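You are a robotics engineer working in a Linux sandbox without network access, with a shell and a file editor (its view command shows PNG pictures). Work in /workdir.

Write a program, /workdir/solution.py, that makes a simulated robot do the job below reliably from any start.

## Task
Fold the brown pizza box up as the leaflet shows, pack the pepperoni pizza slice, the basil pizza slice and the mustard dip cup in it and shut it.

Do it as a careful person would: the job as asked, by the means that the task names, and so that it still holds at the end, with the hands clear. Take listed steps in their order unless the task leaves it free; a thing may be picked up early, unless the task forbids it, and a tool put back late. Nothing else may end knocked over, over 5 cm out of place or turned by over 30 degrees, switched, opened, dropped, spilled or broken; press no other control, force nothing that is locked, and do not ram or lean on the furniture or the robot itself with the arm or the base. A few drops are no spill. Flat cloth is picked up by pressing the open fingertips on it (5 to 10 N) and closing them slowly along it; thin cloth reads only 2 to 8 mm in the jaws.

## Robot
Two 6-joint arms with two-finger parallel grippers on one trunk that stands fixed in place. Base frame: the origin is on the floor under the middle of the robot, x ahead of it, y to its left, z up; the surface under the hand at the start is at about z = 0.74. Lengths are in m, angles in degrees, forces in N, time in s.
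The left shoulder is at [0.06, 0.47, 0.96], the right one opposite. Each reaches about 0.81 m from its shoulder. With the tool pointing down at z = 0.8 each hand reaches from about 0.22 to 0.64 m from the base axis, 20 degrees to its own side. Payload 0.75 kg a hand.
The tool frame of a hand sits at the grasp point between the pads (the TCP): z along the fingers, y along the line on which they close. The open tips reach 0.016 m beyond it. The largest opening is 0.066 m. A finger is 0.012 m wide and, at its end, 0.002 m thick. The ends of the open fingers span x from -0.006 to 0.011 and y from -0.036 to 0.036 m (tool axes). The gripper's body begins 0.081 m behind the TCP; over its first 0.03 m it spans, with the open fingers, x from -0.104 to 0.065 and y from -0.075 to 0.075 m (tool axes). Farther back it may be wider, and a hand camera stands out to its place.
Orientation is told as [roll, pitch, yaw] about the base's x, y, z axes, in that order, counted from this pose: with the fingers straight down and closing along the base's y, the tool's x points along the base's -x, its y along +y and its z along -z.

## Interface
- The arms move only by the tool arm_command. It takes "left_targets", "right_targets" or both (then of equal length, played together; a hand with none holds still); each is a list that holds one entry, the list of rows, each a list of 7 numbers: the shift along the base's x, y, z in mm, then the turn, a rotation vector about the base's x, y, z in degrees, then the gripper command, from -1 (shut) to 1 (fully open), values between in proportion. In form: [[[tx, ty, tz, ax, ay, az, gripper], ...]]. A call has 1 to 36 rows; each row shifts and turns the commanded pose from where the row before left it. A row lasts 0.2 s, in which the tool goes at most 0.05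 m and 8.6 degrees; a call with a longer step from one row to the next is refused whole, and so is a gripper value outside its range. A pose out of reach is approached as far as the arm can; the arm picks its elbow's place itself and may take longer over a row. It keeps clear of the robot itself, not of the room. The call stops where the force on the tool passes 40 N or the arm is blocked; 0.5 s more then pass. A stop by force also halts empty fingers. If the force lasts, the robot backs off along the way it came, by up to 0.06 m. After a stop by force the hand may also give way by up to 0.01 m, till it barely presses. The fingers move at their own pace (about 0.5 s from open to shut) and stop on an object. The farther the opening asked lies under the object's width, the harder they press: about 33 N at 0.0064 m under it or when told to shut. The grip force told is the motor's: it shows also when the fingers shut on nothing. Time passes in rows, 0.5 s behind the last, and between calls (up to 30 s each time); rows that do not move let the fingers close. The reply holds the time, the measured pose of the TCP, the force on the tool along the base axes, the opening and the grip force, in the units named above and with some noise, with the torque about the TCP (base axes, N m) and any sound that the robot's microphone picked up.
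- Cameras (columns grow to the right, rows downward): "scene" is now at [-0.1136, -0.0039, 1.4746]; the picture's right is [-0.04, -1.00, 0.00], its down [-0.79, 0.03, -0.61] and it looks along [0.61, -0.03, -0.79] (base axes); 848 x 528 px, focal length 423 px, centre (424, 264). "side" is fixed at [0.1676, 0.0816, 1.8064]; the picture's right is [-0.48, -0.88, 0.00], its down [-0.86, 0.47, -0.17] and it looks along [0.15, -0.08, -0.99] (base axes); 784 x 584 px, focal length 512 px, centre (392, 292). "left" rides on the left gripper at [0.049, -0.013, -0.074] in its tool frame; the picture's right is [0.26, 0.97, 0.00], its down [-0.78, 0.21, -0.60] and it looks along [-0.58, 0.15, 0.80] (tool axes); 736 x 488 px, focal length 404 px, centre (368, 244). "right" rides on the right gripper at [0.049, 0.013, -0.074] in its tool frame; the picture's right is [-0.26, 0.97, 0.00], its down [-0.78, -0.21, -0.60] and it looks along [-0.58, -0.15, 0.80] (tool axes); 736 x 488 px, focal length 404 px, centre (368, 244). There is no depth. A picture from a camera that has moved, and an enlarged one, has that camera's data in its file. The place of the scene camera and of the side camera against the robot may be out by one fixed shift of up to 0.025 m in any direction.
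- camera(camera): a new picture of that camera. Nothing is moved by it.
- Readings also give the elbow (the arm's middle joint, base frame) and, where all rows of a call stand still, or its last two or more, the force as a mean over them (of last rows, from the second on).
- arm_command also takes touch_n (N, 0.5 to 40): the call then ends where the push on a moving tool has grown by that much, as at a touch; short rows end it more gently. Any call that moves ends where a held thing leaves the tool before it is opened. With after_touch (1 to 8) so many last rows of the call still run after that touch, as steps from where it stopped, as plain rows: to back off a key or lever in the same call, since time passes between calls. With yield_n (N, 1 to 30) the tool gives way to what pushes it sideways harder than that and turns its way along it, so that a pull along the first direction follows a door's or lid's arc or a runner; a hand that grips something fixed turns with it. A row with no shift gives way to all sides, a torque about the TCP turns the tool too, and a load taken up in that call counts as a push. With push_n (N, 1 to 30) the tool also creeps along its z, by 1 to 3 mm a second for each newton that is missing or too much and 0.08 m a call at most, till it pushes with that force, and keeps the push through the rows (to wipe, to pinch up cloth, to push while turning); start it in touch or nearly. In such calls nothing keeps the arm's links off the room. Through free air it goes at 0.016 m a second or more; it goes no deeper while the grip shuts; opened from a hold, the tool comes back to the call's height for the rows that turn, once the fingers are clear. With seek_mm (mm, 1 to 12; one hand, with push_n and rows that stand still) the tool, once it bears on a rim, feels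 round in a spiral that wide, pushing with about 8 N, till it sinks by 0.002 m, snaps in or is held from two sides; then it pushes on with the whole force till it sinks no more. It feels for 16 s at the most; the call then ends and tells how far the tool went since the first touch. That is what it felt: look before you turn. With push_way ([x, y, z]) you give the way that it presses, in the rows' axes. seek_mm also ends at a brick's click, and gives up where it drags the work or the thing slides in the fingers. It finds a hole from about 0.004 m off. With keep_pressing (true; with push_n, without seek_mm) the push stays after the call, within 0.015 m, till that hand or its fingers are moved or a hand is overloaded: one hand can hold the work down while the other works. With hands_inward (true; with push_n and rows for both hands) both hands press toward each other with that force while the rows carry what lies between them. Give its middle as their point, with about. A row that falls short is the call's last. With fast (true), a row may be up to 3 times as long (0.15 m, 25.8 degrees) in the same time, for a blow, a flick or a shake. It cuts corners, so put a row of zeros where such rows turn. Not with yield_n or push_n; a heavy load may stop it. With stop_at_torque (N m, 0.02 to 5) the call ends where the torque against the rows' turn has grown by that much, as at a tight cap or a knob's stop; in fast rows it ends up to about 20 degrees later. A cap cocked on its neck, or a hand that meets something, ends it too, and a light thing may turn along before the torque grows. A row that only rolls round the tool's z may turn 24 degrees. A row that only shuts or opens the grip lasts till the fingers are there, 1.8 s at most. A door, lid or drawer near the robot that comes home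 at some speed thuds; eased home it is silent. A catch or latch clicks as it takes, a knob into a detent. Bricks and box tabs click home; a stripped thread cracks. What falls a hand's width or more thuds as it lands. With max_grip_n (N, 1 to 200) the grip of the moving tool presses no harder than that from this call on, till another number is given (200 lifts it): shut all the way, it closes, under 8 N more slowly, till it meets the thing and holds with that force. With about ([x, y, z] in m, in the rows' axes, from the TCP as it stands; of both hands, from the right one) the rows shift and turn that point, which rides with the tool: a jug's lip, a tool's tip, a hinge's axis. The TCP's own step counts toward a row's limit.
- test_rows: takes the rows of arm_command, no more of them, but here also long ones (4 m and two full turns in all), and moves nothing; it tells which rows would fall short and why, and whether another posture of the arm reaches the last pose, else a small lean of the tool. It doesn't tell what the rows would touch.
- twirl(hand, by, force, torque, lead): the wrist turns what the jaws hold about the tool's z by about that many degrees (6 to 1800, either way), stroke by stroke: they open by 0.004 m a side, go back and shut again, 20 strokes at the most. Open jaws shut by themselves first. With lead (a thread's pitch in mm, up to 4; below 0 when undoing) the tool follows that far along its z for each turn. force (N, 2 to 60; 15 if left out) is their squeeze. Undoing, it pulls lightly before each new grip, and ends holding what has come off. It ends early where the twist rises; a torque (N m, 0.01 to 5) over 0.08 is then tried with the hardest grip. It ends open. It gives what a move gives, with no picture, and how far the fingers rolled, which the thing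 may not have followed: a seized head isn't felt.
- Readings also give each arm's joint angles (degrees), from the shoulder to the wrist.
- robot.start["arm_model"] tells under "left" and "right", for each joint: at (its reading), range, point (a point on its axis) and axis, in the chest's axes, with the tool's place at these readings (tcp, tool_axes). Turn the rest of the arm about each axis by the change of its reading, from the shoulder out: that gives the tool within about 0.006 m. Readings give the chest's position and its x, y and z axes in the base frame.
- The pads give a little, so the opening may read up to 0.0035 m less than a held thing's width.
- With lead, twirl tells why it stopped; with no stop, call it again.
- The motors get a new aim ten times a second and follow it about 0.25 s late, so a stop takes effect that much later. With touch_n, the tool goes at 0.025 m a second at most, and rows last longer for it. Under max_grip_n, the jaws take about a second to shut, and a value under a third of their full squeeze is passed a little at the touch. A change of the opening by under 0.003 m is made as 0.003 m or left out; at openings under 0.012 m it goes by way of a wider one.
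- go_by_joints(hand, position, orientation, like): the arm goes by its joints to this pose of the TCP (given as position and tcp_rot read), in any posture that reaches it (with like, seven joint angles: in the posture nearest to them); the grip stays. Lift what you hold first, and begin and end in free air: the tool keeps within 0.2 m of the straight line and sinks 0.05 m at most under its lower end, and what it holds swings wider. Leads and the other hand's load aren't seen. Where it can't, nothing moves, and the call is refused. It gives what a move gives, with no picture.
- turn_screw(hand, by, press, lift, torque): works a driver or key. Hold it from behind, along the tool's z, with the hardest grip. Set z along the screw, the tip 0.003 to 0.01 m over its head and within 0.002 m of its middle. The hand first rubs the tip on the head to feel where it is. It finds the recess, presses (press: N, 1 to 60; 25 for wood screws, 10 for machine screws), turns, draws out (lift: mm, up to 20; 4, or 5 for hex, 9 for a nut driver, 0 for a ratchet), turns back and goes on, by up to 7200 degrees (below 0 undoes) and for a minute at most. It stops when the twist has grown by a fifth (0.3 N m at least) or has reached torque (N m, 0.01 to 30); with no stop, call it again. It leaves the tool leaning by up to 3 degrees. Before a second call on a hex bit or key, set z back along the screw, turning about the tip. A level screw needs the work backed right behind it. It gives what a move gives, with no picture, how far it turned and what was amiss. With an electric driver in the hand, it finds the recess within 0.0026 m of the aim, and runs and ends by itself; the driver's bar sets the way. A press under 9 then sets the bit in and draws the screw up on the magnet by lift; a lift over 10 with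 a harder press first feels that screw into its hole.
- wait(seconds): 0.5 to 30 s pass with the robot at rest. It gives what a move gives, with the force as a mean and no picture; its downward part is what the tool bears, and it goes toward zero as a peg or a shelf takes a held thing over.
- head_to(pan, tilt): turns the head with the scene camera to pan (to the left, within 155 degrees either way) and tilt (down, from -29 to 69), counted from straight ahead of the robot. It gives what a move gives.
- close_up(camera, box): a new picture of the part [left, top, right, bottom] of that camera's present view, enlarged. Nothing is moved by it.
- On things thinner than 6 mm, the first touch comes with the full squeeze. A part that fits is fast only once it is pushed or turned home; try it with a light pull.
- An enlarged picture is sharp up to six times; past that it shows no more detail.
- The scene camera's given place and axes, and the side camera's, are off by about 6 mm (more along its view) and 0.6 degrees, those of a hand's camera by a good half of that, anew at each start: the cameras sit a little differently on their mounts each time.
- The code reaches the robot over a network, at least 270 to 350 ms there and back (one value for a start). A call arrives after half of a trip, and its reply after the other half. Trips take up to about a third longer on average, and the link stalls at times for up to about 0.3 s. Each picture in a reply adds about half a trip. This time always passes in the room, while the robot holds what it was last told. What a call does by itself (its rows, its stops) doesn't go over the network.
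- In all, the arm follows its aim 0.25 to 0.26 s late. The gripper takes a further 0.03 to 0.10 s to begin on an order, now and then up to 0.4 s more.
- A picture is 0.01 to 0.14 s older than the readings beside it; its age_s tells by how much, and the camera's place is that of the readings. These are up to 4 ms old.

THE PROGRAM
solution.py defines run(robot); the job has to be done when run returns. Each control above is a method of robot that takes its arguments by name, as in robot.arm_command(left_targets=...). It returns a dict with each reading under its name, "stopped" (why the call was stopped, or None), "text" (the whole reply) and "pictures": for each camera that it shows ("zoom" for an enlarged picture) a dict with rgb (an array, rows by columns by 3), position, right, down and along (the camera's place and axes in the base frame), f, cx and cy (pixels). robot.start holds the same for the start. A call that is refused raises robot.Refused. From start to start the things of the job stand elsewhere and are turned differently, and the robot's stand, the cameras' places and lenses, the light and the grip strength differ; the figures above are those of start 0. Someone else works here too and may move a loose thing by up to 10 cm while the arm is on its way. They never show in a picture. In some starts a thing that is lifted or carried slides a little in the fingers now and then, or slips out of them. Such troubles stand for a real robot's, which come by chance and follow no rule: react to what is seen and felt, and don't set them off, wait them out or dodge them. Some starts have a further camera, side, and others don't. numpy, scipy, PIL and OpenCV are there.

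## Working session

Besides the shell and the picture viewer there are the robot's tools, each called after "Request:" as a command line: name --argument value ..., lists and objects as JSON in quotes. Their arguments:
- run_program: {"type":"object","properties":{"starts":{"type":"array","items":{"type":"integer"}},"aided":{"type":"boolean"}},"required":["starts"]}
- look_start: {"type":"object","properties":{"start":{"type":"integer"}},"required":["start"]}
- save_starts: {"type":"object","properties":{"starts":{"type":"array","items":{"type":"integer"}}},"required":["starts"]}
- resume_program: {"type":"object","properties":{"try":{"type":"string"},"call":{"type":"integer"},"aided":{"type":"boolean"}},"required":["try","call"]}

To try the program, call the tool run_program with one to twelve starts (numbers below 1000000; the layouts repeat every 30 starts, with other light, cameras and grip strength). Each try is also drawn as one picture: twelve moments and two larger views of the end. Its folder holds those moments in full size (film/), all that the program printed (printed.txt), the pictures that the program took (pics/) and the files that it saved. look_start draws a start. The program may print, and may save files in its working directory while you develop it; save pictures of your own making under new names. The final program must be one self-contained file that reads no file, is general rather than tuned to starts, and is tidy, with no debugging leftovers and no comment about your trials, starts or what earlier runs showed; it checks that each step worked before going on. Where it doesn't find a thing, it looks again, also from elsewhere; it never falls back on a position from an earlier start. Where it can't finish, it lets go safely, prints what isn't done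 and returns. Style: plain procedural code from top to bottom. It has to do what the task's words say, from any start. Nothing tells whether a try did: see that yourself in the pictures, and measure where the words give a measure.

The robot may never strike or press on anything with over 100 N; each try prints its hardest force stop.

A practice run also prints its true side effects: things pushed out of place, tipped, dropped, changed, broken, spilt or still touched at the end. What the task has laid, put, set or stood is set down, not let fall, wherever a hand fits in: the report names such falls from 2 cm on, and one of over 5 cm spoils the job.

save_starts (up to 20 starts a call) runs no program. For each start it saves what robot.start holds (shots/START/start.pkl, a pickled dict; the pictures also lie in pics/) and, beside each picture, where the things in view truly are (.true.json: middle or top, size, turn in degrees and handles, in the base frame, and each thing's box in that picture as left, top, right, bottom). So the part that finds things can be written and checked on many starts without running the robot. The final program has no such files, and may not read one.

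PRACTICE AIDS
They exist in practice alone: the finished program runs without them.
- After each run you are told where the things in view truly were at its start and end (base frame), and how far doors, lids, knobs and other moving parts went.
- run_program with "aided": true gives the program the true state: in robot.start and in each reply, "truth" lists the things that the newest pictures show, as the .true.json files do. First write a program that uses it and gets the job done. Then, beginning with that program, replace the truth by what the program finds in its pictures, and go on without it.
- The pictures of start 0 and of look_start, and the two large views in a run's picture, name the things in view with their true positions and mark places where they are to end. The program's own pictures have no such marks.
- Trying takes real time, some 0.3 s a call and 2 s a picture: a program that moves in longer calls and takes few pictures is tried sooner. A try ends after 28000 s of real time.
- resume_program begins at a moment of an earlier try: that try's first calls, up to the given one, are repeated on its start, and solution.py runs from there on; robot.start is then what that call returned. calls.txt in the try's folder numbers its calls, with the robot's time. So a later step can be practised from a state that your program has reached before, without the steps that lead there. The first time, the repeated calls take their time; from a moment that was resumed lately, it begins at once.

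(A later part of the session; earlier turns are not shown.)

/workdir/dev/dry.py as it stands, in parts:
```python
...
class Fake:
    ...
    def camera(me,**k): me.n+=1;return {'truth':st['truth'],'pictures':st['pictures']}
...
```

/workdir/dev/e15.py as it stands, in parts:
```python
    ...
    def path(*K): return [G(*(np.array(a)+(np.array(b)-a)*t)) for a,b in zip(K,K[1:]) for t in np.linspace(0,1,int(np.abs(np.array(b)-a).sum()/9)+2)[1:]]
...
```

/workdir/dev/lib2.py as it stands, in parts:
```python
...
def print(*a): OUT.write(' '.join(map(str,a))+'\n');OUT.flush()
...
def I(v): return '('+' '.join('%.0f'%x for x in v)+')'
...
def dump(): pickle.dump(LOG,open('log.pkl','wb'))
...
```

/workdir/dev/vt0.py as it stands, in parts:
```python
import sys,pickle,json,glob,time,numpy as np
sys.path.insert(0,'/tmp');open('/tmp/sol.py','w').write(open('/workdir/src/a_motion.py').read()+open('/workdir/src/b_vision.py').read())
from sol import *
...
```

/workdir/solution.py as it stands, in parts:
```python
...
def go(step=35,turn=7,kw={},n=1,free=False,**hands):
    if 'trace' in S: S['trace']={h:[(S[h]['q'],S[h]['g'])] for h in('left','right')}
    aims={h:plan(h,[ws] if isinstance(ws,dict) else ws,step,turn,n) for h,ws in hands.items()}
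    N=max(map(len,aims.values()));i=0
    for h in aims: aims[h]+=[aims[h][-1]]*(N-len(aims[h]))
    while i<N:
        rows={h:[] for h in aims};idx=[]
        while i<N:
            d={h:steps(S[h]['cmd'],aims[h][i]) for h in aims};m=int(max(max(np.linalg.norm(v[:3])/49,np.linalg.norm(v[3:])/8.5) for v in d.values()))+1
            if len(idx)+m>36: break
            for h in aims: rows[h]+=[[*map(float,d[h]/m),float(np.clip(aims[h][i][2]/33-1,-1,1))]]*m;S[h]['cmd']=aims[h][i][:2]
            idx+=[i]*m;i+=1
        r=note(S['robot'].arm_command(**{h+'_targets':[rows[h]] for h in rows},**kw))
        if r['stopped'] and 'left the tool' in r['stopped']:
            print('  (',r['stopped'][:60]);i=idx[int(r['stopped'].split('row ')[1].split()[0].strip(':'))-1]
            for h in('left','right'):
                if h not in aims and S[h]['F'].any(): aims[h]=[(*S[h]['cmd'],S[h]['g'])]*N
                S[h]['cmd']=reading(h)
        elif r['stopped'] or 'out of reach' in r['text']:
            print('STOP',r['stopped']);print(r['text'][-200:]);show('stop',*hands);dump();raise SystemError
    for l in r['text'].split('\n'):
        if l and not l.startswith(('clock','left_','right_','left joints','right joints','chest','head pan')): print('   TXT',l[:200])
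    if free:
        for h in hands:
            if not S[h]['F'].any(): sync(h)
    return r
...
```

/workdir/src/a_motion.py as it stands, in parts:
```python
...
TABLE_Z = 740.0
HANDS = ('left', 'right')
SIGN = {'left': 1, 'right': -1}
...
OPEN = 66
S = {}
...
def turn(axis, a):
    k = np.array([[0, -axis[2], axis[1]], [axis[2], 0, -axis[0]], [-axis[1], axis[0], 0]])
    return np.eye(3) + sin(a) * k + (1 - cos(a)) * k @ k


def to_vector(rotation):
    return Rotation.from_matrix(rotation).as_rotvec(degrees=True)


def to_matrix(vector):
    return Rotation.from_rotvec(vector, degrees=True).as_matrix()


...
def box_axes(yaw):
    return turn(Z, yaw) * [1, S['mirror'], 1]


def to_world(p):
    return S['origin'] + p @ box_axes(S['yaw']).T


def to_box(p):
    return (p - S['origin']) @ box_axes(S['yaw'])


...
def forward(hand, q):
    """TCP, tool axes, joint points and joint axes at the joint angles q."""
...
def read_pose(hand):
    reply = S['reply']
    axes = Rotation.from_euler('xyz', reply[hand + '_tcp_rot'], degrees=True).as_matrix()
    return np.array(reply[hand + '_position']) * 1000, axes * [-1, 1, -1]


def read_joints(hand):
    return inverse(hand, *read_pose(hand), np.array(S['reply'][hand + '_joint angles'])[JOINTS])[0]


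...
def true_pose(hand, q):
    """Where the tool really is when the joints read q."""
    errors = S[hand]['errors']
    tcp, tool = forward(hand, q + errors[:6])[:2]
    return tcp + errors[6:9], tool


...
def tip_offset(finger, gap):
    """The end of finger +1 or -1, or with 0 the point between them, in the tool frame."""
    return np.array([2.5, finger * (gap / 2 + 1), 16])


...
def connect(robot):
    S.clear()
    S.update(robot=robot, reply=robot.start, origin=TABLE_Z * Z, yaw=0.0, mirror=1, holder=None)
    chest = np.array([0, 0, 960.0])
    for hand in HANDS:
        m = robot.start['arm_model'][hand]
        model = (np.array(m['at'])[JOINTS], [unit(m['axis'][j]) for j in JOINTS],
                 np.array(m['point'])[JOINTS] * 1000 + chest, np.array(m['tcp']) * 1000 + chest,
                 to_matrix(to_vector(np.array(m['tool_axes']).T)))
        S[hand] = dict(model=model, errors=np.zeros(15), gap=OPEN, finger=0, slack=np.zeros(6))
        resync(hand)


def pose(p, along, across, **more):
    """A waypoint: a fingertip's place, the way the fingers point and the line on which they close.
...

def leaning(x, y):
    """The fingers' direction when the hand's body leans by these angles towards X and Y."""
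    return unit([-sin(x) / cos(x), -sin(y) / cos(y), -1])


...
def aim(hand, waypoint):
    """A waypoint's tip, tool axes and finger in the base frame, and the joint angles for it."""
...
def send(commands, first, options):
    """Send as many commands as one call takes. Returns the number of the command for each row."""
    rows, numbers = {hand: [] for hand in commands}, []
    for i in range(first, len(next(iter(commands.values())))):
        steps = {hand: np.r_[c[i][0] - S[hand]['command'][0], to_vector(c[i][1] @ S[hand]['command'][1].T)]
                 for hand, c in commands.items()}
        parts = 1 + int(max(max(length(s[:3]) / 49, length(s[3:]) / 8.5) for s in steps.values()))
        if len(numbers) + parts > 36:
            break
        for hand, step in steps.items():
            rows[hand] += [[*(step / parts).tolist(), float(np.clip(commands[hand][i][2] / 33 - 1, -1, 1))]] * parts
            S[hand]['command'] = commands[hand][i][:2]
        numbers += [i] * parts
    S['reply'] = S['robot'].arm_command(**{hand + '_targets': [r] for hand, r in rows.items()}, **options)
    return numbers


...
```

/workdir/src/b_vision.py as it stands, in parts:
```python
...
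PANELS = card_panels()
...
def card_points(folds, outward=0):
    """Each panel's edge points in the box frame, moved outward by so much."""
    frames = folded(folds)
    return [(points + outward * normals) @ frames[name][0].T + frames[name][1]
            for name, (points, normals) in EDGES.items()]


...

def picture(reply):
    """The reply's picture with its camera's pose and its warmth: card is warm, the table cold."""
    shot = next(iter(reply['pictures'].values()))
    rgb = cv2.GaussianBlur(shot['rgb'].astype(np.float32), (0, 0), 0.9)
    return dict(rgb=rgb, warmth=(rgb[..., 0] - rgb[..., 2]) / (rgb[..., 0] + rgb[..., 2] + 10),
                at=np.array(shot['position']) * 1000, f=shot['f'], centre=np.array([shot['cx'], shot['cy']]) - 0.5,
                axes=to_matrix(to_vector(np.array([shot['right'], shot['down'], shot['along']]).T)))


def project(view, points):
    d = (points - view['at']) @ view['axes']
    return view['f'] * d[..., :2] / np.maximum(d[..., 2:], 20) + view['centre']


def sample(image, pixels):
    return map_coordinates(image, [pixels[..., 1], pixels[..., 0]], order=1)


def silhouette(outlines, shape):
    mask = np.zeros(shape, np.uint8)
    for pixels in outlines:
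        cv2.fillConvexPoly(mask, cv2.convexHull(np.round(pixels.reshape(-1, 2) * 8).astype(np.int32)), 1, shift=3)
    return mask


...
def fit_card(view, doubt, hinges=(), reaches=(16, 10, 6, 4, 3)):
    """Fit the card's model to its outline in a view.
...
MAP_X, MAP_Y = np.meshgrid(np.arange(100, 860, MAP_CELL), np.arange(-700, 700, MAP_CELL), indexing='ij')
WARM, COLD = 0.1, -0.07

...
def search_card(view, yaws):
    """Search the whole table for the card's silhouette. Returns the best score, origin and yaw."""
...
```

```bash
cd /workdir; python3 - <<'E'
import re
s=open('src/b_vision.py').read()
a=s.index('def picture(reply)');b=s.index('def project(')
s=s[:a]+'''def colour_cast(warmth):
    """The warmth half-way between the two peaks that card and table make in a picture."""
    counts, edges = np.histogram(warmth, 100, (-0.5, 0.5))
    counts = np.convolve(counts, np.hanning(7), 'same')
    return edges[17 + np.argmax(counts[:-33] * counts[33:])]


def picture(camera, reply):
    """The reply's picture with its camera's pose and its warmth: card is warm, the table cold."""
    shot = next(iter(reply['pictures'].values()))
    rgb = cv2.GaussianBlur(shot['rgb'].astype(np.float32), (0, 0), 0.9)
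    warmth = (rgb[..., 0] - rgb[..., 2]) / (rgb[..., 0] + rgb[..., 2] + 10)
    cast = S['casts'].setdefault(camera, colour_cast(warmth))
    return dict(rgb=rgb, warmth=warmth - cast, at=np.array(shot['position']) * 1000, f=shot['f'],
                centre=np.array([shot['cx'], shot['cy']]) - 0.5,
                axes=to_matrix(to_vector(np.array([shot['right'], shot['down'], shot['along']]).T)))


'''+s[b:]
s=s.replace('WARM, COLD = 0.1, -0.07','WARM, COLD = 0.08, -0.1')
open('src/b_vision.py','w').write(s)
s=open('src/a_motion.py').read()
s=s.replace("mirror=1, holder=None)","mirror=1, holder=None,\n             casts={}, folds=dict.fromkeys(PANELS, 0.0))")
open('src/a_motion.py','w').write(s)
E
cat > dev/ct0.py <<'E'
import sys,pickle,json,glob,time,numpy as np
sys.path.insert(0,'/tmp');open('/tmp/sol.py','w').write(open('/workdir/src/a_motion.py').read()+open('/workdir/src/b_vision.py').read())
from sol import *
np.set_printoptions(suppress=True,precision=2,linewidth=200)
d='/workdir/runs/004_start0';L=pickle.load(open(d+'/log.pkl','rb'))
class R: start=pickle.load(open('/workdir/shots/0/start.pkl','rb'))
connect(R);S['origin']=np.array([386.6,65,740]);S['yaw']=-4.4
fs=[f for f in sorted(glob.glob(d+'/pics/*.png')) if '/000_' not in f];F=dict(zip([i for i,l in enumerate(L) if l[2] and i],fs));V=[]
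for i,l in enumerate(L):
    if l[0]!='cal': continue
    h=list(l[2])[0]
    if not V: print(l[1].keys())
    S['reply']=l[1] if h+'_position' in l[1] else L[i-1][1]
    v=picture(h,{'pictures':{h:dict(l[2][h],rgb=cv2.imread(F[i])[...,::-1])}})
    x,H,k=fit_card(v,[25,25,25,5,5,5],reaches=(50,40,25,15,8,5,4,3));C=np.linalg.inv(H)
    print(i,h,k,x,np.sqrt(np.diag(C)));V.append((h,read_joints(h),v['at'],v['axes'],x,H,k))
print(S['casts']);pickle.dump(V,open('/tmp/V.pkl','wb'))
E
python3 dev/ct0.py
```

```text
dict_keys(['stopped', 'text', 'taken', 'truth'])
17 right 25 [-6.69 -4.78 -1.28 -0.94  0.8  -1.4 ] [4.01 3.12 2.38 0.48 1.19 1.42]
20 right 37 [-4.94 -5.38 -0.88 -0.67  0.97 -1.16] [2.5  1.89 1.03 0.42 0.62 0.79]
23 right 13 [-4.94 -6.39 -1.08 -1.48  1.6  -0.89] [2.81 2.49 6.6  1.64 1.39 1.18]
26 right 118 [ 2.12 -1.86  0.97 -0.17 -0.15 -1.8 ] [0.15 0.31 0.31 0.05 0.1  0.04]
29 right 83 [ 9.65 -6.5  -8.99 -0.77  0.3  -2.87] [5.16 2.88 3.61 0.44 0.26 0.68]
32 right 89 [ 1.41 -3.   -2.13 -0.49  0.82 -1.43] [0.64 0.42 0.58 0.11 0.27 0.15]
35 right 104 [ 1.88 -7.43  1.5  -0.54 -0.33 -1.65] [0.55 0.46 0.73 0.09 0.09 0.06]
38 right 85 [ 0.21 -4.46 -2.21 -0.5   0.61 -1.54] [0.41 0.42 0.42 0.06 0.24 0.1 ]
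41 right 134 [-0.89 -5.91 -1.9   0.09  0.32 -1.72] [0.17 0.18 0.15 0.07 0.04 0.07]
44 right 156 [ 2.78 -5.48  0.29  0.31  0.32 -1.71] [0.2  0.25 0.22 0.07 0.06 0.07]
47 right 158 [ 2.89 -5.28  0.3   0.34  0.32 -1.71] [0.2  0.24 0.22 0.07 0.06 0.07]
50 right 103 [-5.09 -3.52 -6.48  0.46  0.63 -1.43] [0.78 0.12 0.7  0.07 0.15 0.08]
53 right 106 [-5.47 -3.96 -6.06  0.47  0.67 -1.48] [0.62 0.12 0.53 0.06 0.12 0.08]
56 right 0 [0. 0. 0. 0. 0. 0.] [25. 25. 25.  5.  5.  5.]
59 right 45 [-4.34  2.19 -3.7   0.93  1.09 -0.6 ] [1.55 1.39 2.29 0.25 0.46 0.29]
62 right 45 [-4.52  2.44 -3.95  0.93  1.11 -0.58] [1.56 1.4  2.29 0.25 0.45 0.29]
65 right 24 [-4.22  1.24 -5.07  1.33  1.17 -0.03] [3.9  5.03 7.11 1.16 1.52 1.69]
68 right 12 [-9.58 -5.75 -5.85 -1.01  0.81 -0.59] [ 3.29 13.8  21.43  4.47  1.97  0.92]
71 right 35 [12.23  1.56  1.22  0.16  2.4  -3.17] [6.82 5.54 8.54 0.71 1.88 1.21]
74 right 53 [ 2.07 -1.09 -0.18  0.6  -0.76 -1.56] [2.84 4.63 5.5  0.79 2.89 0.99]
77 right 22 [-6.95 -3.15 -8.01 -0.12  0.54 -1.25] [3.18 2.12 7.96 1.61 4.45 1.07]
80 right 53 [10.65 -3.58  2.59  1.02  0.75 -1.47] [8.29 1.82 3.43 0.6  0.58 1.56]
84 left 143 [ 8.96 11.74 -5.23  1.93 -1.54 -2.67] [0.11 0.41 0.19 0.04 0.1  0.03]
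87 left 45 [ 1.09 -2.66 -1.38  2.59 -1.76 -2.79] [2.74 9.28 1.41 2.21 0.97 2.37]
90 left 48 [-6.78  1.57 -0.43  1.19 -1.85 -4.11] [0.95 0.35 0.3  0.16 0.25 0.26]
93 left 48 [ 5.11  3.87  3.35  2.94 -0.63 -1.43] [1.35 8.32 1.58 2.11 1.34 1.9 ]
96 left 47 [10.04 -3.04  2.87  0.43 -1.54 -3.54] [0.3  0.86 2.71 1.07 0.43 0.07]
99 left 102 [ 0.39  8.25 -5.73  1.76 -1.96 -4.02] [0.29 1.07 0.28 0.1  0.22 0.09]
102 left 45 [-17.65   1.92  -6.55   2.22  -1.57  -3.92] [0.2  0.13 1.28 0.42 0.27 0.08]
105 left 23 [-1.08 -0.36 -0.03 -0.96  1.09 -2.38] [ 9.48 20.07 15.65  3.47  2.85  2.29]
108 left 52 [ 1.91 -1.17 -0.17  1.92 -1.81 -3.39] [2.3  2.05 1.38 0.51 0.19 0.66]
111 left 49 [ 3.5   3.77 -0.1   1.65 -1.49 -2.15] [3.04 3.42 5.92 1.23 1.02 0.8 ]
114 left 32 [-22.4  -11.27   0.67   0.55  -1.83  -5.77] [0.5  0.21 1.33 0.37 0.29 0.22]
117 left 51 [ 2.77 -7.84  3.07  0.35 -3.07 -3.91] [0.47 0.69 2.48 0.91 0.41 0.13]
120 left 32 [-12.33   1.18  -6.05   1.63  -1.61  -4.07] [2.25 1.62 1.84 0.89 0.79 0.88]
123 left 19 [-18.34  -7.63  -6.6    2.07   0.68  -4.49] [ 1.28  1.08 10.62  2.2   3.08  0.49]
126 left 88 [10.43 -8.92  8.2   1.12 -2.54 -4.05] [0.37 0.41 0.67 0.08 0.11 0.07]
129 left 80 [ -1.11 -13.38   4.14   1.06  -1.8   -4.39] [0.46 1.02 0.55 0.17 0.1  0.13]
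132 left 105 [  6.2  -10.41   5.35   0.95  -2.38  -4.48] [0.37 0.49 0.46 0.04 0.12 0.07]
135 left 0 [0. 0. 0. 0. 0. 0.] [25. 25. 25.  5.  5.  5.]
138 left 50 [ -1.47 -17.95   3.19   1.04  -1.46  -4.1 ] [0.19 1.29 4.28 1.04 0.72 0.09]
141 left 38 [ 4.71 -3.49 -2.06 -0.59  0.22 -1.61] [ 5.24 20.62 16.43  4.08  4.53  1.77]
144 left 35 [ -8.18 -14.76  -1.93   1.7   -1.43  -4.72] [1.14 0.49 4.   0.93 0.6  0.38]
147 left 28 [ -1.42 -14.3    3.41   0.35  -1.6   -3.9 ] [ 4.46  7.06 10.68  3.2   1.83  1.33]
{'right': np.float32(0.03), 'left': np.float32(0.02)}
```

```bash
cd /workdir; cat > dev/design.py <<'E'
import sys,pickle,json,glob,time,numpy as np
sys.path.insert(0,'/tmp');open('/tmp/sol.py','w').write(open('/workdir/src/a_motion.py').read()+open('/workdir/src/b_vision.py').read())
from sol import *
np.set_printoptions(suppress=True,precision=2,linewidth=200)
class R: start=pickle.load(open('/workdir/shots/0/start.pkl','rb'))
connect(R);h='left'
ims=np.array([cv2.imread(f) for f in sorted(glob.glob('/workdir/runs/004_start0/pics/*left.png'))]).astype(float)
free=cv2.erode((ims.mean(3).max(0)>110).astype('u1'),np.ones((15,15)));cv2.imwrite('/tmp/free.png',free*255)
v0=picture(h,{'pictures':{h:R.start['pictures'][h]}});p,A=read_pose(h);mp,mA=A.T@(v0['at']-p),A.T@v0['axes']
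blanks=[]
for n in range(20):
    T={}
    for f in glob.glob(f'/workdir/shots/{n}/pics/*.true.json'):
        for t in json.load(open(f))['things']: T[t['name']]=t
    b=T['brown pizza box'];B=turn(Z,b['yaw']+180);o=np.array(b['centre'])*1000
    if n%4==3: blanks+=[(o,B),(o*[1,-1,1],B*[[1],[-1],[1]])]
P=np.concatenate(card_points({}),1)[1];N=np.concatenate(card_points({},1),1)[1]-P
m=silhouette([p[...,:2]+400 for p in card_points({})],(800,800));k=(sample(m,P[:,:2]+5*N[:,:2]+400)==0)&(abs(N).sum(1)>0);P,N=P[k],N[k];Tn=np.cross(Z,N)
def setup(c,o,B):
    x,y,z,lx,ly,az=c;ctr=o-B[:,1]*86;S['origin']=np.array([0,0,740.])
    w=pose([x+np.clip(ctr[0]-410,-30,30),y+np.clip(ctr[1],-50,50),z],leaning(lx,ly),turn(Z,az)@Y,finger=0);return aim(h,w)
def cam(q,e):
    S[h]['errors']=e;p,A=true_pose(h,q);S[h]['errors']=np.zeros(15);return p+A@(mp+e[9:12]),A@to_matrix(e[12:15])@mA
def info(c):
    out=[]
    for o,B in blanks:
        _,_,_,q,miss=setup(c,o,B)
        if miss>.5 or q[1]>55 or q[2]<25 or abs(q[4])<25 or q[4]>118 or abs(q[5])>160 or abs(q[3])>80: return
        def rel(t): 
            at,ax=cam(q,t[:15]);Bb=turn(Z,t[17])@B;return Bb.T@(at-o-[t[15],t[16],0]),Bb.T@ax
        at,ax=rel(np.zeros(18));v=dict(v0,at=at,axes=ax);u=project(v,P);t=project(v,P+Tn)-u;n=t[:,::-1]*[1,-1]/np.linalg.norm(t,axis=1)[:,None]
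        ok=sample(free,u)>0
        if ok.sum()<60: return
        J=np.array([((project(dict(v,at=at+e[:3],axes=to_matrix(e[3:])@ax),P)-u)*n).sum(1)[ok]*100 for e in np.eye(6)*.01]).T
        C=np.linalg.inv(J.T@J/1.+1e-4*np.eye(6))+np.diag([.4**2]*3+[.08**2]*3)
        K=np.array([np.r_[rel(e)[0]-at,(rel(e)[1]@ax.T)[[2,0,1],[1,2,0]]*57.3]*100 for e in np.eye(18)*.01]).T
        out.append(K.T@np.linalg.inv(C)@K)
    return np.array(out)
G=[]
for o,B in blanks:
    g=[];S['origin']=np.array([0,0,740.])
    for p,l,az in(((250,50,0),(-8,8),90),((250,50,0),(-8,8),-90),((480,90,0),(7,10),90),((480,90,0),(7,10),-90),((370,200,0),(0,8),0),((370,120,30),(0,30),0),((370,0,0),(0,29),90),((450,400,0),(0,0),45),((370,330,0),(0,8),180)):
        pl,_,_,q,_=aim(h,pose(p,leaning(*l),turn(Z,az)@Y))
        def f(t):
            S[h]['errors']=t[:15];p,A=true_pose(h,q);S[h]['errors']=np.zeros(15);return turn(Z,-t[17])@(p+A@tip_offset(1,66)-o-[t[15],t[16],0])
        g.append(np.array([(f(e)-f(0*e))*100 for e in np.eye(18)*.01]).T)
    G.append(np.vstack(g))
G=np.array(G);rng=np.random.default_rng(0);C=[];t0=time.time()
while time.time()-t0<150:
    c=[rng.choice(a) for a in(range(290,471,30),range(130,331,40),range(90,291,40),range(-30,31,15),range(-15,46,15),range(-180,180,30))]
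    i=info(c)
    if i is not None: C.append((c,i))
print(len(C));pickle.dump((C,G),open('/tmp/design.pkl','wb'))
E
python3 dev/design.py; cat > dev/design2.py <<'E'
import pickle,numpy as np
np.set_printoptions(suppress=True,precision=2,linewidth=200)
C,G=pickle.load(open('/tmp/design.pkl','rb'));I=np.array([c[1] for c in C])
for mount in(2.5,.3):
  H0=np.diag(1/np.square([1,1,1,2.5,2.5,2.5,2.5,2.5,2.5,mount,mount,mount,.3,.3,.3,50,50,5]))
  def cost(H): return np.sqrt(np.einsum('bij,...bjk,bik->...',G,np.linalg.inv(H),G,optimize=True)/G.shape[0]/9)
  for n in(4,8,12):
    sel=[]
    for k in range(n): sel.append(cost(H0+I[sel].sum(0)+I).argmin())
    for r in range(2):
        for k in range(n): sel[k]=cost(H0+I[sel[:k]+sel[k+1:]].sum(0)+I).argmin()
    H=H0+I[sel].sum(0);print(mount,n,cost(H).round(2),np.sqrt(np.einsum('bij,bjk,bik->i',G,np.linalg.inv(H),G)/len(G)).reshape(-1,3).mean(0),[tuple(map(int,C[i][0])) for i in sel])
E
python3 dev/design2.py
```

```text
2118
2.5 4 0.82 [0.45 0.44 0.51] [(290, 250, 170, -30, 0, -90), (440, 250, 210, -30, 45, 150), (470, 290, 90, 30, 45, -90), (350, 130, 130, 15, -15, -30)]
2.5 8 0.57 [0.31 0.32 0.35] [(290, 250, 90, -30, 0, -60), (440, 250, 210, -30, 45, 150), (470, 290, 90, 30, 45, -90), (350, 130, 130, 15, -15, -30), (470, 290, 90, 30, 45, -90), (470, 170, 90, 30, 45, 120), (290, 330, 210, -30, 30, -60), (350, 130, 170, -30, -15, -150)]
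2.5 12 0.47 [0.25 0.27 0.29] [(290, 130, 90, -30, -15, -60), (350, 290, 210, -30, 45, 120), (470, 290, 90, 30, 45, -90), (350, 130, 130, 15, -15, -30), (350, 130, 170, -30, -15, -150), (470, 170, 90, 30, 45, 120), (290, 330, 210, -30, 30, -60), (410, 130, 170, -30, -15, -180), (440, 210, 90, 30, 45, -150), (290, 250, 90, -30, 0, -60), (410, 130, 290, -30, 45, 90), (470, 330, 90, 30, 45, -30)]
0.3 4 0.69 [0.4  0.41 0.38] [(470, 290, 90, 30, 45, -90), (410, 170, 170, 15, 45, 60), (350, 290, 170, -30, 0, -150), (290, 130, 90, -30, -15, -60)]
0.3 8 0.49 [0.28 0.29 0.28] [(290, 250, 170, -30, 0, -90), (470, 170, 90, 30, 45, 120), (350, 290, 210, -30, 45, 120), (290, 130, 90, -30, -15, -60), (470, 290, 90, 30, 45, -90), (350, 170, 130, 30, 45, 0), (410, 130, 170, -30, -15, -180), (470, 290, 90, 30, 45, -90)]
0.3 12 0.42 [0.23 0.24 0.24] [(290, 250, 170, -30, 0, -90), (350, 330, 90, 0, 45, -30), (320, 210, 130, -30, 0, -150), (290, 130, 90, -30, -15, -60), (440, 210, 90, 30, 45, -150), (350, 170, 130, 30, 45, 0), (470, 130, 290, -30, -15, 150), (470, 290, 90, 30, 45, -90), (350, 290, 210, -30, 45, 120), (350, 130, 130, 15, -15, -30), (350, 130, 170, -30, -15, -150), (470, 170, 90, 30, 45, 120)]
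```

```bash
cd /workdir; cat > dev/design2.py <<'E'
import pickle,sys,itertools,numpy as np
sys.path.insert(0,'/tmp')
from sol import *
np.set_printoptions(suppress=True,precision=2,linewidth=200)
def grid(x,y,z,d=8): return np.array(np.meshgrid(*[np.linspace(a,b,int((b-a)/d)+2) for a,b in(x,y,z)])).reshape(3,-1).T
Hd=np.vstack([grid((-22,22),(-79,79),(-101,-75)),grid((45,65),(-20,20),(-85,-65)),grid((-110,0),(-25,25),(-140,-88)),grid((-28,28),(-30,30),(-215,-100)),grid((-5,8),(-36,36),(0,16))])-[2.5,0,16]
def safe(c):
    x,y,z,lx,ly,az=c;w=pose([x,y,z],leaning(lx,ly),turn(Z,az)@Y);P=w['p']+Hd@w['axes'].T
    return P[:,1].min()>45 and (P[:,0]+30-.2*P[:,2]).max()<570 and P[:,2].min()>70 and P[:,0].min()>150
C,G=pickle.load(open('/tmp/design.pkl','rb'));C=[c for c in C if safe(c[0])];I=np.array([c[1] for c in C]);print(len(C))
H0=np.diag(1/np.square([1,1,1,2.5,2.5,2.5,2.5,2.5,2.5,2.5,2.5,2.5,.3,.3,.3,50,50,5]))
def cost(H): return np.sqrt(np.einsum('bij,...bjk,bik->...',G,np.linalg.inv(H),G,optimize=True)/G.shape[0]/9)
for n in(8,14):
    sel=[]
    def best(s): c=cost(H0+I[s].sum(0)+I);c[s]=9;return c.argmin()
    for k in range(n): sel.append(best(sel))
    for r in range(2):
        for k in range(n): sel[k]=best(sel[:k]+sel[k+1:])
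    H=H0+I[sel].sum(0);print(n,cost(H).round(2),sorted([tuple(map(int,C[i][0])) for i in sel],key=lambda c:c[5]))
E
python3 dev/design2.py
```

```text
1904
8 0.6 [(410, 170, 170, -30, -15, -180), (440, 210, 90, 30, 45, -150), (320, 330, 250, -30, 0, -120), (320, 330, 90, 30, 45, -90), (320, 250, 130, -30, -15, -60), (290, 330, 210, -30, 30, -60), (380, 130, 130, 30, 15, -30), (350, 290, 210, -30, 45, 120)]
14 0.46 [(410, 170, 170, -30, -15, -180), (470, 210, 170, -15, -15, -180), (440, 210, 90, 30, 45, -150), (350, 290, 170, -30, 0, -150), (440, 210, 90, 30, 45, -150), (350, 210, 90, -30, -15, -90), (320, 330, 90, 30, 45, -90), (320, 250, 130, -30, -15, -60), (290, 330, 210, -30, 30, -60), (290, 250, 250, -30, 30, -30), (380, 130, 130, 30, 15, -30), (320, 130, 210, 30, 0, 0), (350, 170, 130, 30, 45, 0), (470, 330, 250, -30, 45, 150)]
```

```bash
cd /workdir; df -h . | tail -1; du -sh runs; python3 - <<'E'
s=open('src/a_motion.py').read()
s=s.replace('''def leaning(x, y):''','''def base_pose(p, along, across, **more):
    """Like pose, but with the place and the directions given in the base frame."""
    axes = box_axes(S['yaw'])
    return pose(to_box(np.array(p, float)), along @ axes, across @ axes * S['mirror'], **more)


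def leaning(x, y):''')
open('src/a_motion.py','w').write(s)
E
cat > src/c_setup.py <<'E'
# ---------------------------------------------------------------- finding the blank, calibrating on it

# Left hand's viewpoints (the right's are mirrored): x, y, height, lean towards x and y, roll.
VIEWPOINTS = [(350, 290, 210, -30, 45, 120), (470, 330, 250, -30, 45, 150), (350, 170, 130, 30, 45, 0), (320, 130, 210, 30, 0, 0),
              (380, 130, 130, 30, 15, -30), (290, 250, 250, -30, 30, -30), (290, 330, 210, -30, 30, -60), (320, 250, 130, -30, -15, -60),
              (350, 210, 90, -30, -15, -90), (320, 330, 90, 30, 45, -90), (440, 210, 90, 30, 45, -150), (350, 290, 170, -30, 0, -150),
              (410, 170, 170, -30, -15, -180), (470, 210, 170, -15, -15, -180), (400, 170, 170, 0, 10, -90), (400, 170, 150, 0, 20, -45)]
# Doubt about an arm's joint zeros, its base's place, and its camera's place and tilt on the hand.
ARM_DOUBT = np.array([1, 1, 1, 2.5, 2.5, 2.5] + [2.5] * 6 + [0.3] * 3)
FIXED = 1e-3


def parked(hand):
    return base_pose([340, 500 * SIGN[hand], 990], -Z, Y, gap=OPEN)


def park(*hands):
    move({hand: parked(hand) for hand in hands}, free=True, pace=45)


def scene_view(points=None):
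    """A picture from the head: all of it, or enlarged round these points of the base frame."""
    if points is None:
        view = picture('scene', S['robot'].camera(camera='scene'))
    else:
        pixels, size = project(S['scene'], points), np.array(S['scene']['warmth'].shape[::-1])
        box = np.r_[np.clip(pixels.min(0) - 12, 0, size - 30), np.clip(pixels.max(0) + 12, 30, size)]
        view = picture('scene', S['robot'].close_up(camera='scene', box=[int(b) for b in box]))
    if 'scene' in S:
        view.update(at=S['scene']['at'], axes=S['scene']['axes'])
    return view


def card_view():
    return scene_view(to_world(np.concatenate(card_points(S['folds']), 1)[0]))


def settle_on(view, hinges=()):
    """Refine the box's place and the named folds from a view. Returns how many edge points agree."""
    x, _, count = fit_card(view, [15, 15, FIXED, FIXED, FIXED, 4] + [6] * len(hinges), hinges)
    S['origin'], S['yaw'] = S['origin'] + [*x[:2], 0], S['yaw'] + x[5]
    for name, change in zip(hinges, x[6:]):
        S['folds'][name] += change
    return count


def find_blank():
    """Find the flat blank, and which way round it lies, from the head."""
    for tilt in (55, 50, 62):
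        S['reply'] = S['robot'].head_to(pan=0, tilt=tilt)
        S.pop('scene', None)
        S['scene'] = scene_view()
        results = []
        for S['mirror'] in (1, -1):
            results.append((*search_card(S['scene'], range(-60, 61, 3)), S['mirror']))
        _, S['origin'], S['yaw'], S['mirror'] = max(results, key=lambda result: result[0])
        if settle_on(card_view()) > 120:
            return
    raise LookupError('the flat box was not found')


def true_camera(hand, q, at, axes, errors):
    """Where a hand's camera really is, given its read pose and the arm's errors."""
    tcp, tool = forward(hand, q)[:2]
    real_tcp, real_tool = forward(hand, q + errors[:6])[:2]
    return (real_tcp + errors[6:9] + real_tool @ ((at - tcp) @ tool + errors[9:12]),
            real_tool @ to_matrix(errors[12:]) @ tool.T @ axes)


def sight_blank(hand):
    """The blank's pose in the frame of a hand's camera, and how well that is known."""
    view, q = picture(hand, S['robot'].camera(camera=hand)), read_joints(hand)
    at, axes = true_camera(hand, q, view['at'], view['axes'], S[hand]['errors'])
    x, information, count = fit_card(dict(view, at=at, axes=axes), [25] * 3 + [5] * 3,
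                                     reaches=(60, 40, 25, 15, 8, 5, 4, 3))
    spread = np.linalg.inv(information) + np.diag([0.4] * 3 + [0.08] * 3) ** 2
    return dict(hand=hand, q=q, at=view['at'], axes=view['axes'], assumed=axes, count=count,
                origin=(S['origin'] + x[:3] - at) @ axes, turn=axes.T @ to_matrix(x[3:]) @ turn(Z, S['yaw']),
                weight=np.linalg.inv(np.linalg.cholesky(spread)))


def fit_arms(sightings):
    """Fit both arms' errors and the blank's pose to the sightings. Returns each one's misfit."""
    def misses(x):
        errors, parts = dict(left=x[:15], right=x[15:30]), []
        for s in sightings:
            at, axes = true_camera(s['hand'], s['q'], s['at'], s['axes'], errors[s['hand']])
            shift = s['assumed'] @ ((np.r_[x[30:32], TABLE_Z] - at) @ axes - s['origin'])
            twist = s['assumed'] @ to_vector(axes.T @ turn(Z, x[32]) @ s['turn'].T)
            parts.append(s['weight'] @ np.r_[shift, twist])
        return np.r_[np.ravel(parts), x[:30] / np.tile(ARM_DOUBT, 2)]

    start = np.r_[S['left']['errors'], S['right']['errors'], S['origin'][:2], S['yaw']]
    fit = least_squares(misses, start, loss='soft_l1', f_scale=2.5, max_nfev=15, ftol=1e-4)
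    S['origin'], S['yaw'] = np.r_[fit.x[30:32], TABLE_Z], fit.x[32]
    S['left']['errors'], S['right']['errors'] = fit.x[:15], fit.x[15:30]
    return np.linalg.norm(fit.fun[:-30].reshape(-1, 6), axis=1)


E
cat > src/x_dev.py <<'E'
# ======== development hooks
import pickle, copy, time, traceback
np.set_printoptions(suppress=True, precision=1, linewidth=220)
D = dict(log=[], T={}, fresh=[], n0=0, A={}, out=open('out.txt', 'w'), ck={})
def say(*a): D['out'].write(' '.join(map(str, a)) + '\n'); D['out'].flush()
def I(v): return '(' + ' '.join('%.0f' % x for x in v) + ')'
def short(n): return ''.join(w[0] for w in n.replace('brown pizza box', '').split()) or 'box'
def snap():
    s = {k: copy.deepcopy(v) for k, v in S.items() if k not in ('robot', 'reply', 'scene')}
    if 'scene' in S: s['scene'] = {k: (v if k not in ('rgb', 'warmth') else v.shape) for k, v in S['scene'].items()}
    return s
def record(name, k, r):
    D['fresh'] = []
    for t in r.get('truth', []): D['T'][short(t['name'])] = t; D['fresh'].append(short(t['name']))
    D['log'].append(dict(name=name, k={a: b for a, b in k.items() if 'targets' not in a}, r={a: b for a, b in r.items() if a not in ('pictures', 'text')},
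                         pics={c: {a: b for a, b in p.items() if a != 'rgb'} for c, p in (r.get('pictures') or {}).items()}, S=snap() if r.get('pictures') else None))
    for l in r.get('text', '').split('\n') if name == 'arm_command' else ():
        if l and not l.startswith(('clock', 'left_', 'right_', 'left joints', 'right joints', 'chest', 'head pan')): say('   TXT', num(), l[:140])
    return r
def num(): return '#%d' % (len(D['log']) - 1 + D['n0'])
class Proxy:
    def __init__(me, robot): me.robot = robot; me.start = record('start', {}, robot.start); me.Refused = getattr(robot, 'Refused', Exception)
    def __getattr__(me, name): return lambda **k: record(name, k, getattr(me.robot, name)(**k))
def dump(): pickle.dump({k: v for k, v in D.items() if k != 'out'}, open('log.pkl', 'wb'))
def guarded(f, robot):
    try: f(Proxy(robot))
    except Exception: say(traceback.format_exc()[-900:])
    say('END', num(), S['reply']['clock']); dump()
E
cat > dev/x1.py <<'E'
def main(robot):
    connect(robot); park(*HANDS); find_blank(); b=D['T']['box']; say('blank',S['origin'],S['yaw'],S['mirror'],b['centre'],b['yaw'])
    for k in('pps','bps','mdc'):
        c=np.array(D['T'][k]['centre'])*1000; scene_view(c+np.array([[70,70,0],[-70,-70,0],[70,-70,0],[-70,70,0]]))
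    mid=to_world(-86*Y); dx,dy=np.clip(mid[0]-410,-30,30),np.clip(mid[1],-50,50); sightings=[]
    for i,(x,y,h,lx,ly,roll) in enumerate(VIEWPOINTS):
        move({hand:[base_pose([x+dx,s*y+dy,TABLE_Z+h],leaning(lx,s*ly),turn(Z,s*roll)@Y),dict(rows=2)] for hand,s in SIGN.items()},free=True,pace=45,spin=8.4)
        sightings+=[sight_blank(h) for h in HANDS];t=time.process_time()
        if i in(0,1,3,15): m=fit_arms([s for s in sightings if s['count']>30]);say(i,m,S['origin'],round(S['yaw'],2),round(time.process_time()-t,1))
    say([s['count'] for s in sightings]);say(S['left']['errors'],S['right']['errors']);D['sightings']=sightings
    park(*HANDS);card_view()
def run(robot): guarded(main,robot)
E
cat > dev/dry2.py <<'E'
# dry run of solution.py's motions: reach, hand-hand, platform, leaflet. Needs main(robot) with perception stubbed by dry_stub().
import sys,pickle,json,glob,os,numpy as np
from scipy.spatial import cKDTree
sys.path.insert(0,'/workdir');os.chdir('/tmp')
import solution as s
from solution import S
def grid(x,y,z,d=8): return np.array(np.meshgrid(*[np.linspace(a,b,int((b-a)/d)+2) for a,b in(x,y,z)])).reshape(3,-1).T
BODY=np.vstack([grid((-22,22),(-79,79),(-101,-75)),grid((45,65),(-20,20),(-85,-65)),grid((-110,0),(-25,25),(-140,-88)),grid((-28,28),(-30,30),(-215,-100))]);HC={}
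def hand(g):
    g=int(g)
    if g not in HC:
        P=[BODY]
        for b in range(0,90,6):
            c=min(b,66);q=grid((-3.5-.42*c,8.5+.325*c),(g/2+.08*b,g/2+2+.445*min(b,55)),(16-b,16-b));P+=[q,q*[1,-1,1]]
        HC[g]=np.vstack(P)
    return HC[g]
def cloud(h,q,g):
    p,R=s.true_pose(h,q);P=s.forward(h,q)[2];t=np.linspace(0,1,25)[:,None]
    fo=np.vstack([P[2]+t*(P[4]-P[2])+d for d in np.r_[np.eye(3),-np.eye(3)]*22]);return np.vstack([p+hand(g)@R.T,fo])
TR={'left':[],'right':[]};_cp=s.command_pose;_move=s.move;_tj=s.true_joints;MISS=[0];ST=dict(rows=0,calls=0,verbose='-v' in sys.argv)
def tj(*a): q,m=_tj(*a);MISS[0]=m;return q,m
def cp(h): TR[h].append((S[h]['q'].copy(),S[h]['gap'],MISS[0]));return _cp(h)
def where():
    f=sys._getframe(2);o=[]
    while f and len(o)<3:
        if f.f_code.co_name not in('work','move','<lambda>','g'): o.append('%s:%d'%(f.f_code.co_name,f.f_lineno))
        f=f.f_back
    return '<'.join(o)
def move(paths,**k):
    for h in TR: TR[h][:]=[(S[h]['q'].copy(),S[h]['gap'],0)]
    MISS[0]=0;_move(paths,**k);n=max(map(len,TR.values()));best=(1e9,0);low=1e9;far=0;msg=[]
    for i in range(n):
        a,b=[cloud(h,*TR[h][min(i,len(TR[h])-1)][:2]) for h in TR];best=min(best,(cKDTree(a).query(b,distance_upper_bound=40)[0].min(),i));c=np.r_[a,b]
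        low=min(low,np.where((c[:,0]<178)&(c[:,2]<835),0,c[:,2]).min());c=c[abs(c[:,1])<330];far=max(far,(c[:,0]-.2*(c[:,2]-740)).max(initial=0))
    if best[0]<15: msg.append('HANDS %.0f row %d/%d'%(*best,n))
    if low<733: msg.append('LOW %.0f'%low)
    if far>575: msg.append('LEAFLET %.0f'%far)
    for h in paths:
        Q=np.array([t[0] for t in TR[h]]);m=max(t[2] for t in TR[h][:-1] or [(0,0,0)])
        if m>1 or Q[:,1].max()>66 or abs(Q[:,5]).max()>170 or abs(Q[:,3]).max()>165 or abs(Q[:,4]).min()<12 or Q[:,4].max()>122 or Q[:,2].min()<10 or ST['verbose']: msg.append(f'{h} miss {m:.0f} q {s.I(Q.min(0))}..{s.I(Q.max(0))}')
    if msg: print(where(),*msg)
s.command_pose=cp;s.move=move;s.true_joints=tj
class Fake:
    def __init__(me,n):
        me.start=st=pickle.load(open(f'/workdir/shots/{n}/start.pkl','rb'));me.r={k:v for k,v in st.items() if k!='pictures'};me.r['text']=''
    def arm_command(me,**k):
        r=me.r=dict(me.r);ST['calls']+=1;ST['rows']+=max(len(v[0]) for a,v in k.items() if 'targets' in a)
        for h in('left','right'):
            if h+'_targets' in k:
                for w in k[h+'_targets'][0]: assert np.linalg.norm(w[:3])<50 and np.linalg.norm(w[3:6])<8.6,w
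                q=S[h]['q'];p,R=s.forward(h,q)[:2]
                r[h+'_position']=p/1000;r[h+'_tcp_rot']=s.Rotation.from_matrix(R*[-1,1,-1]).as_euler('xyz',degrees=True);r[h+'_joint angles']=np.insert(q,2,0);r[h+'_grip_width']=S[h]['gap']/1000
        r['clock']=ST['rows']*.2+ST['calls']*.9
        return r
    def wait(me,seconds): ST['rows']+=seconds*5;return me.r
    def head_to(me,**k): return me.r
E
cat > mk <<'E'
#!/bin/bash
cd /workdir; cat src/[a-w]_*.py src/x_dev.py "$@" > solution.py
E
chmod +x mk; ./mk dev/x1.py; cat > /tmp/d1.py <<'E'
import sys;sys.path.insert(0,'/workdir/dev')
from dry2 import *
for n,dx,dy in((0,-30,50),(3,30,-50)):
    s.connect(Fake(n));s.park(*s.HANDS)
    for i,(x,y,h,lx,ly,roll) in enumerate(s.VIEWPOINTS):
        print(i,end=' ');s.move({hand:s.base_pose([x+dx,g*y+dy,740+h],s.leaning(lx,g*ly),s.turn(s.Z,g*roll)@s.Y) for hand,g in s.SIGN.items()},free=True,pace=45,spin=8.4);print(s.I(S['left']['q']),end=' ')
    s.park(*s.HANDS);print(ST)
E
python3 /tmp/d1.py
```

```text
/dev/vda        252G  2.6G   79G   4% /
1007M	runs
0 (-4 -24 149 62 50 76) 1 (-10 -5 122 57 58 101) 2 (18 19 117 52 69 -2) 3 (40 20 86 19 97 39) 4 (31 30 88 27 83 -2) 5 (35 -44 145 10 40 -3) 6 (-3 -48 155 37 51 -78) 7 (60 -3 138 -43 51 31) 8 (59 11 130 -47 47 1) 9 (-9 19 128 38 73 -133) 10 (9 34 99 47 76 -156) 11 (41 -21 144 -33 38 -89) 12 (55 10 111 -38 59 -102) 13 (39 17 97 -23 66 -130) 14 (35 9 106 9 60 -60) 15 (30 8 113 22 51 -30) {'rows': 180, 'calls': 18, 'verbose': False}
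0 (20 -9 135 69 31 86) 1 (8 5 109 56 46 115) 2 (27 32 93 54 70 12) 3 (44 47 41 22 113 49) 4 (37 53 46 28 97 11) 5 (47 -19 129 -2 30 15) 6 (30 -26 143 22 26 -43) 7 (60 15 113 -40 56 25) 8 (59 27 103 -41 55 -9) 9 (8 26 115 48 71 -121) 10 (19 47 73 49 78 -140) 11 (48 0 123 -34 41 -83) 12 (56 30 80 -35 69 -108) 13 (44 38 61 -21 81 -131) 14 (40 28 76 8 70 -52) 15 (37 26 86 19 58 -19) {'rows': 355, 'calls': 36, 'verbose': False}
```

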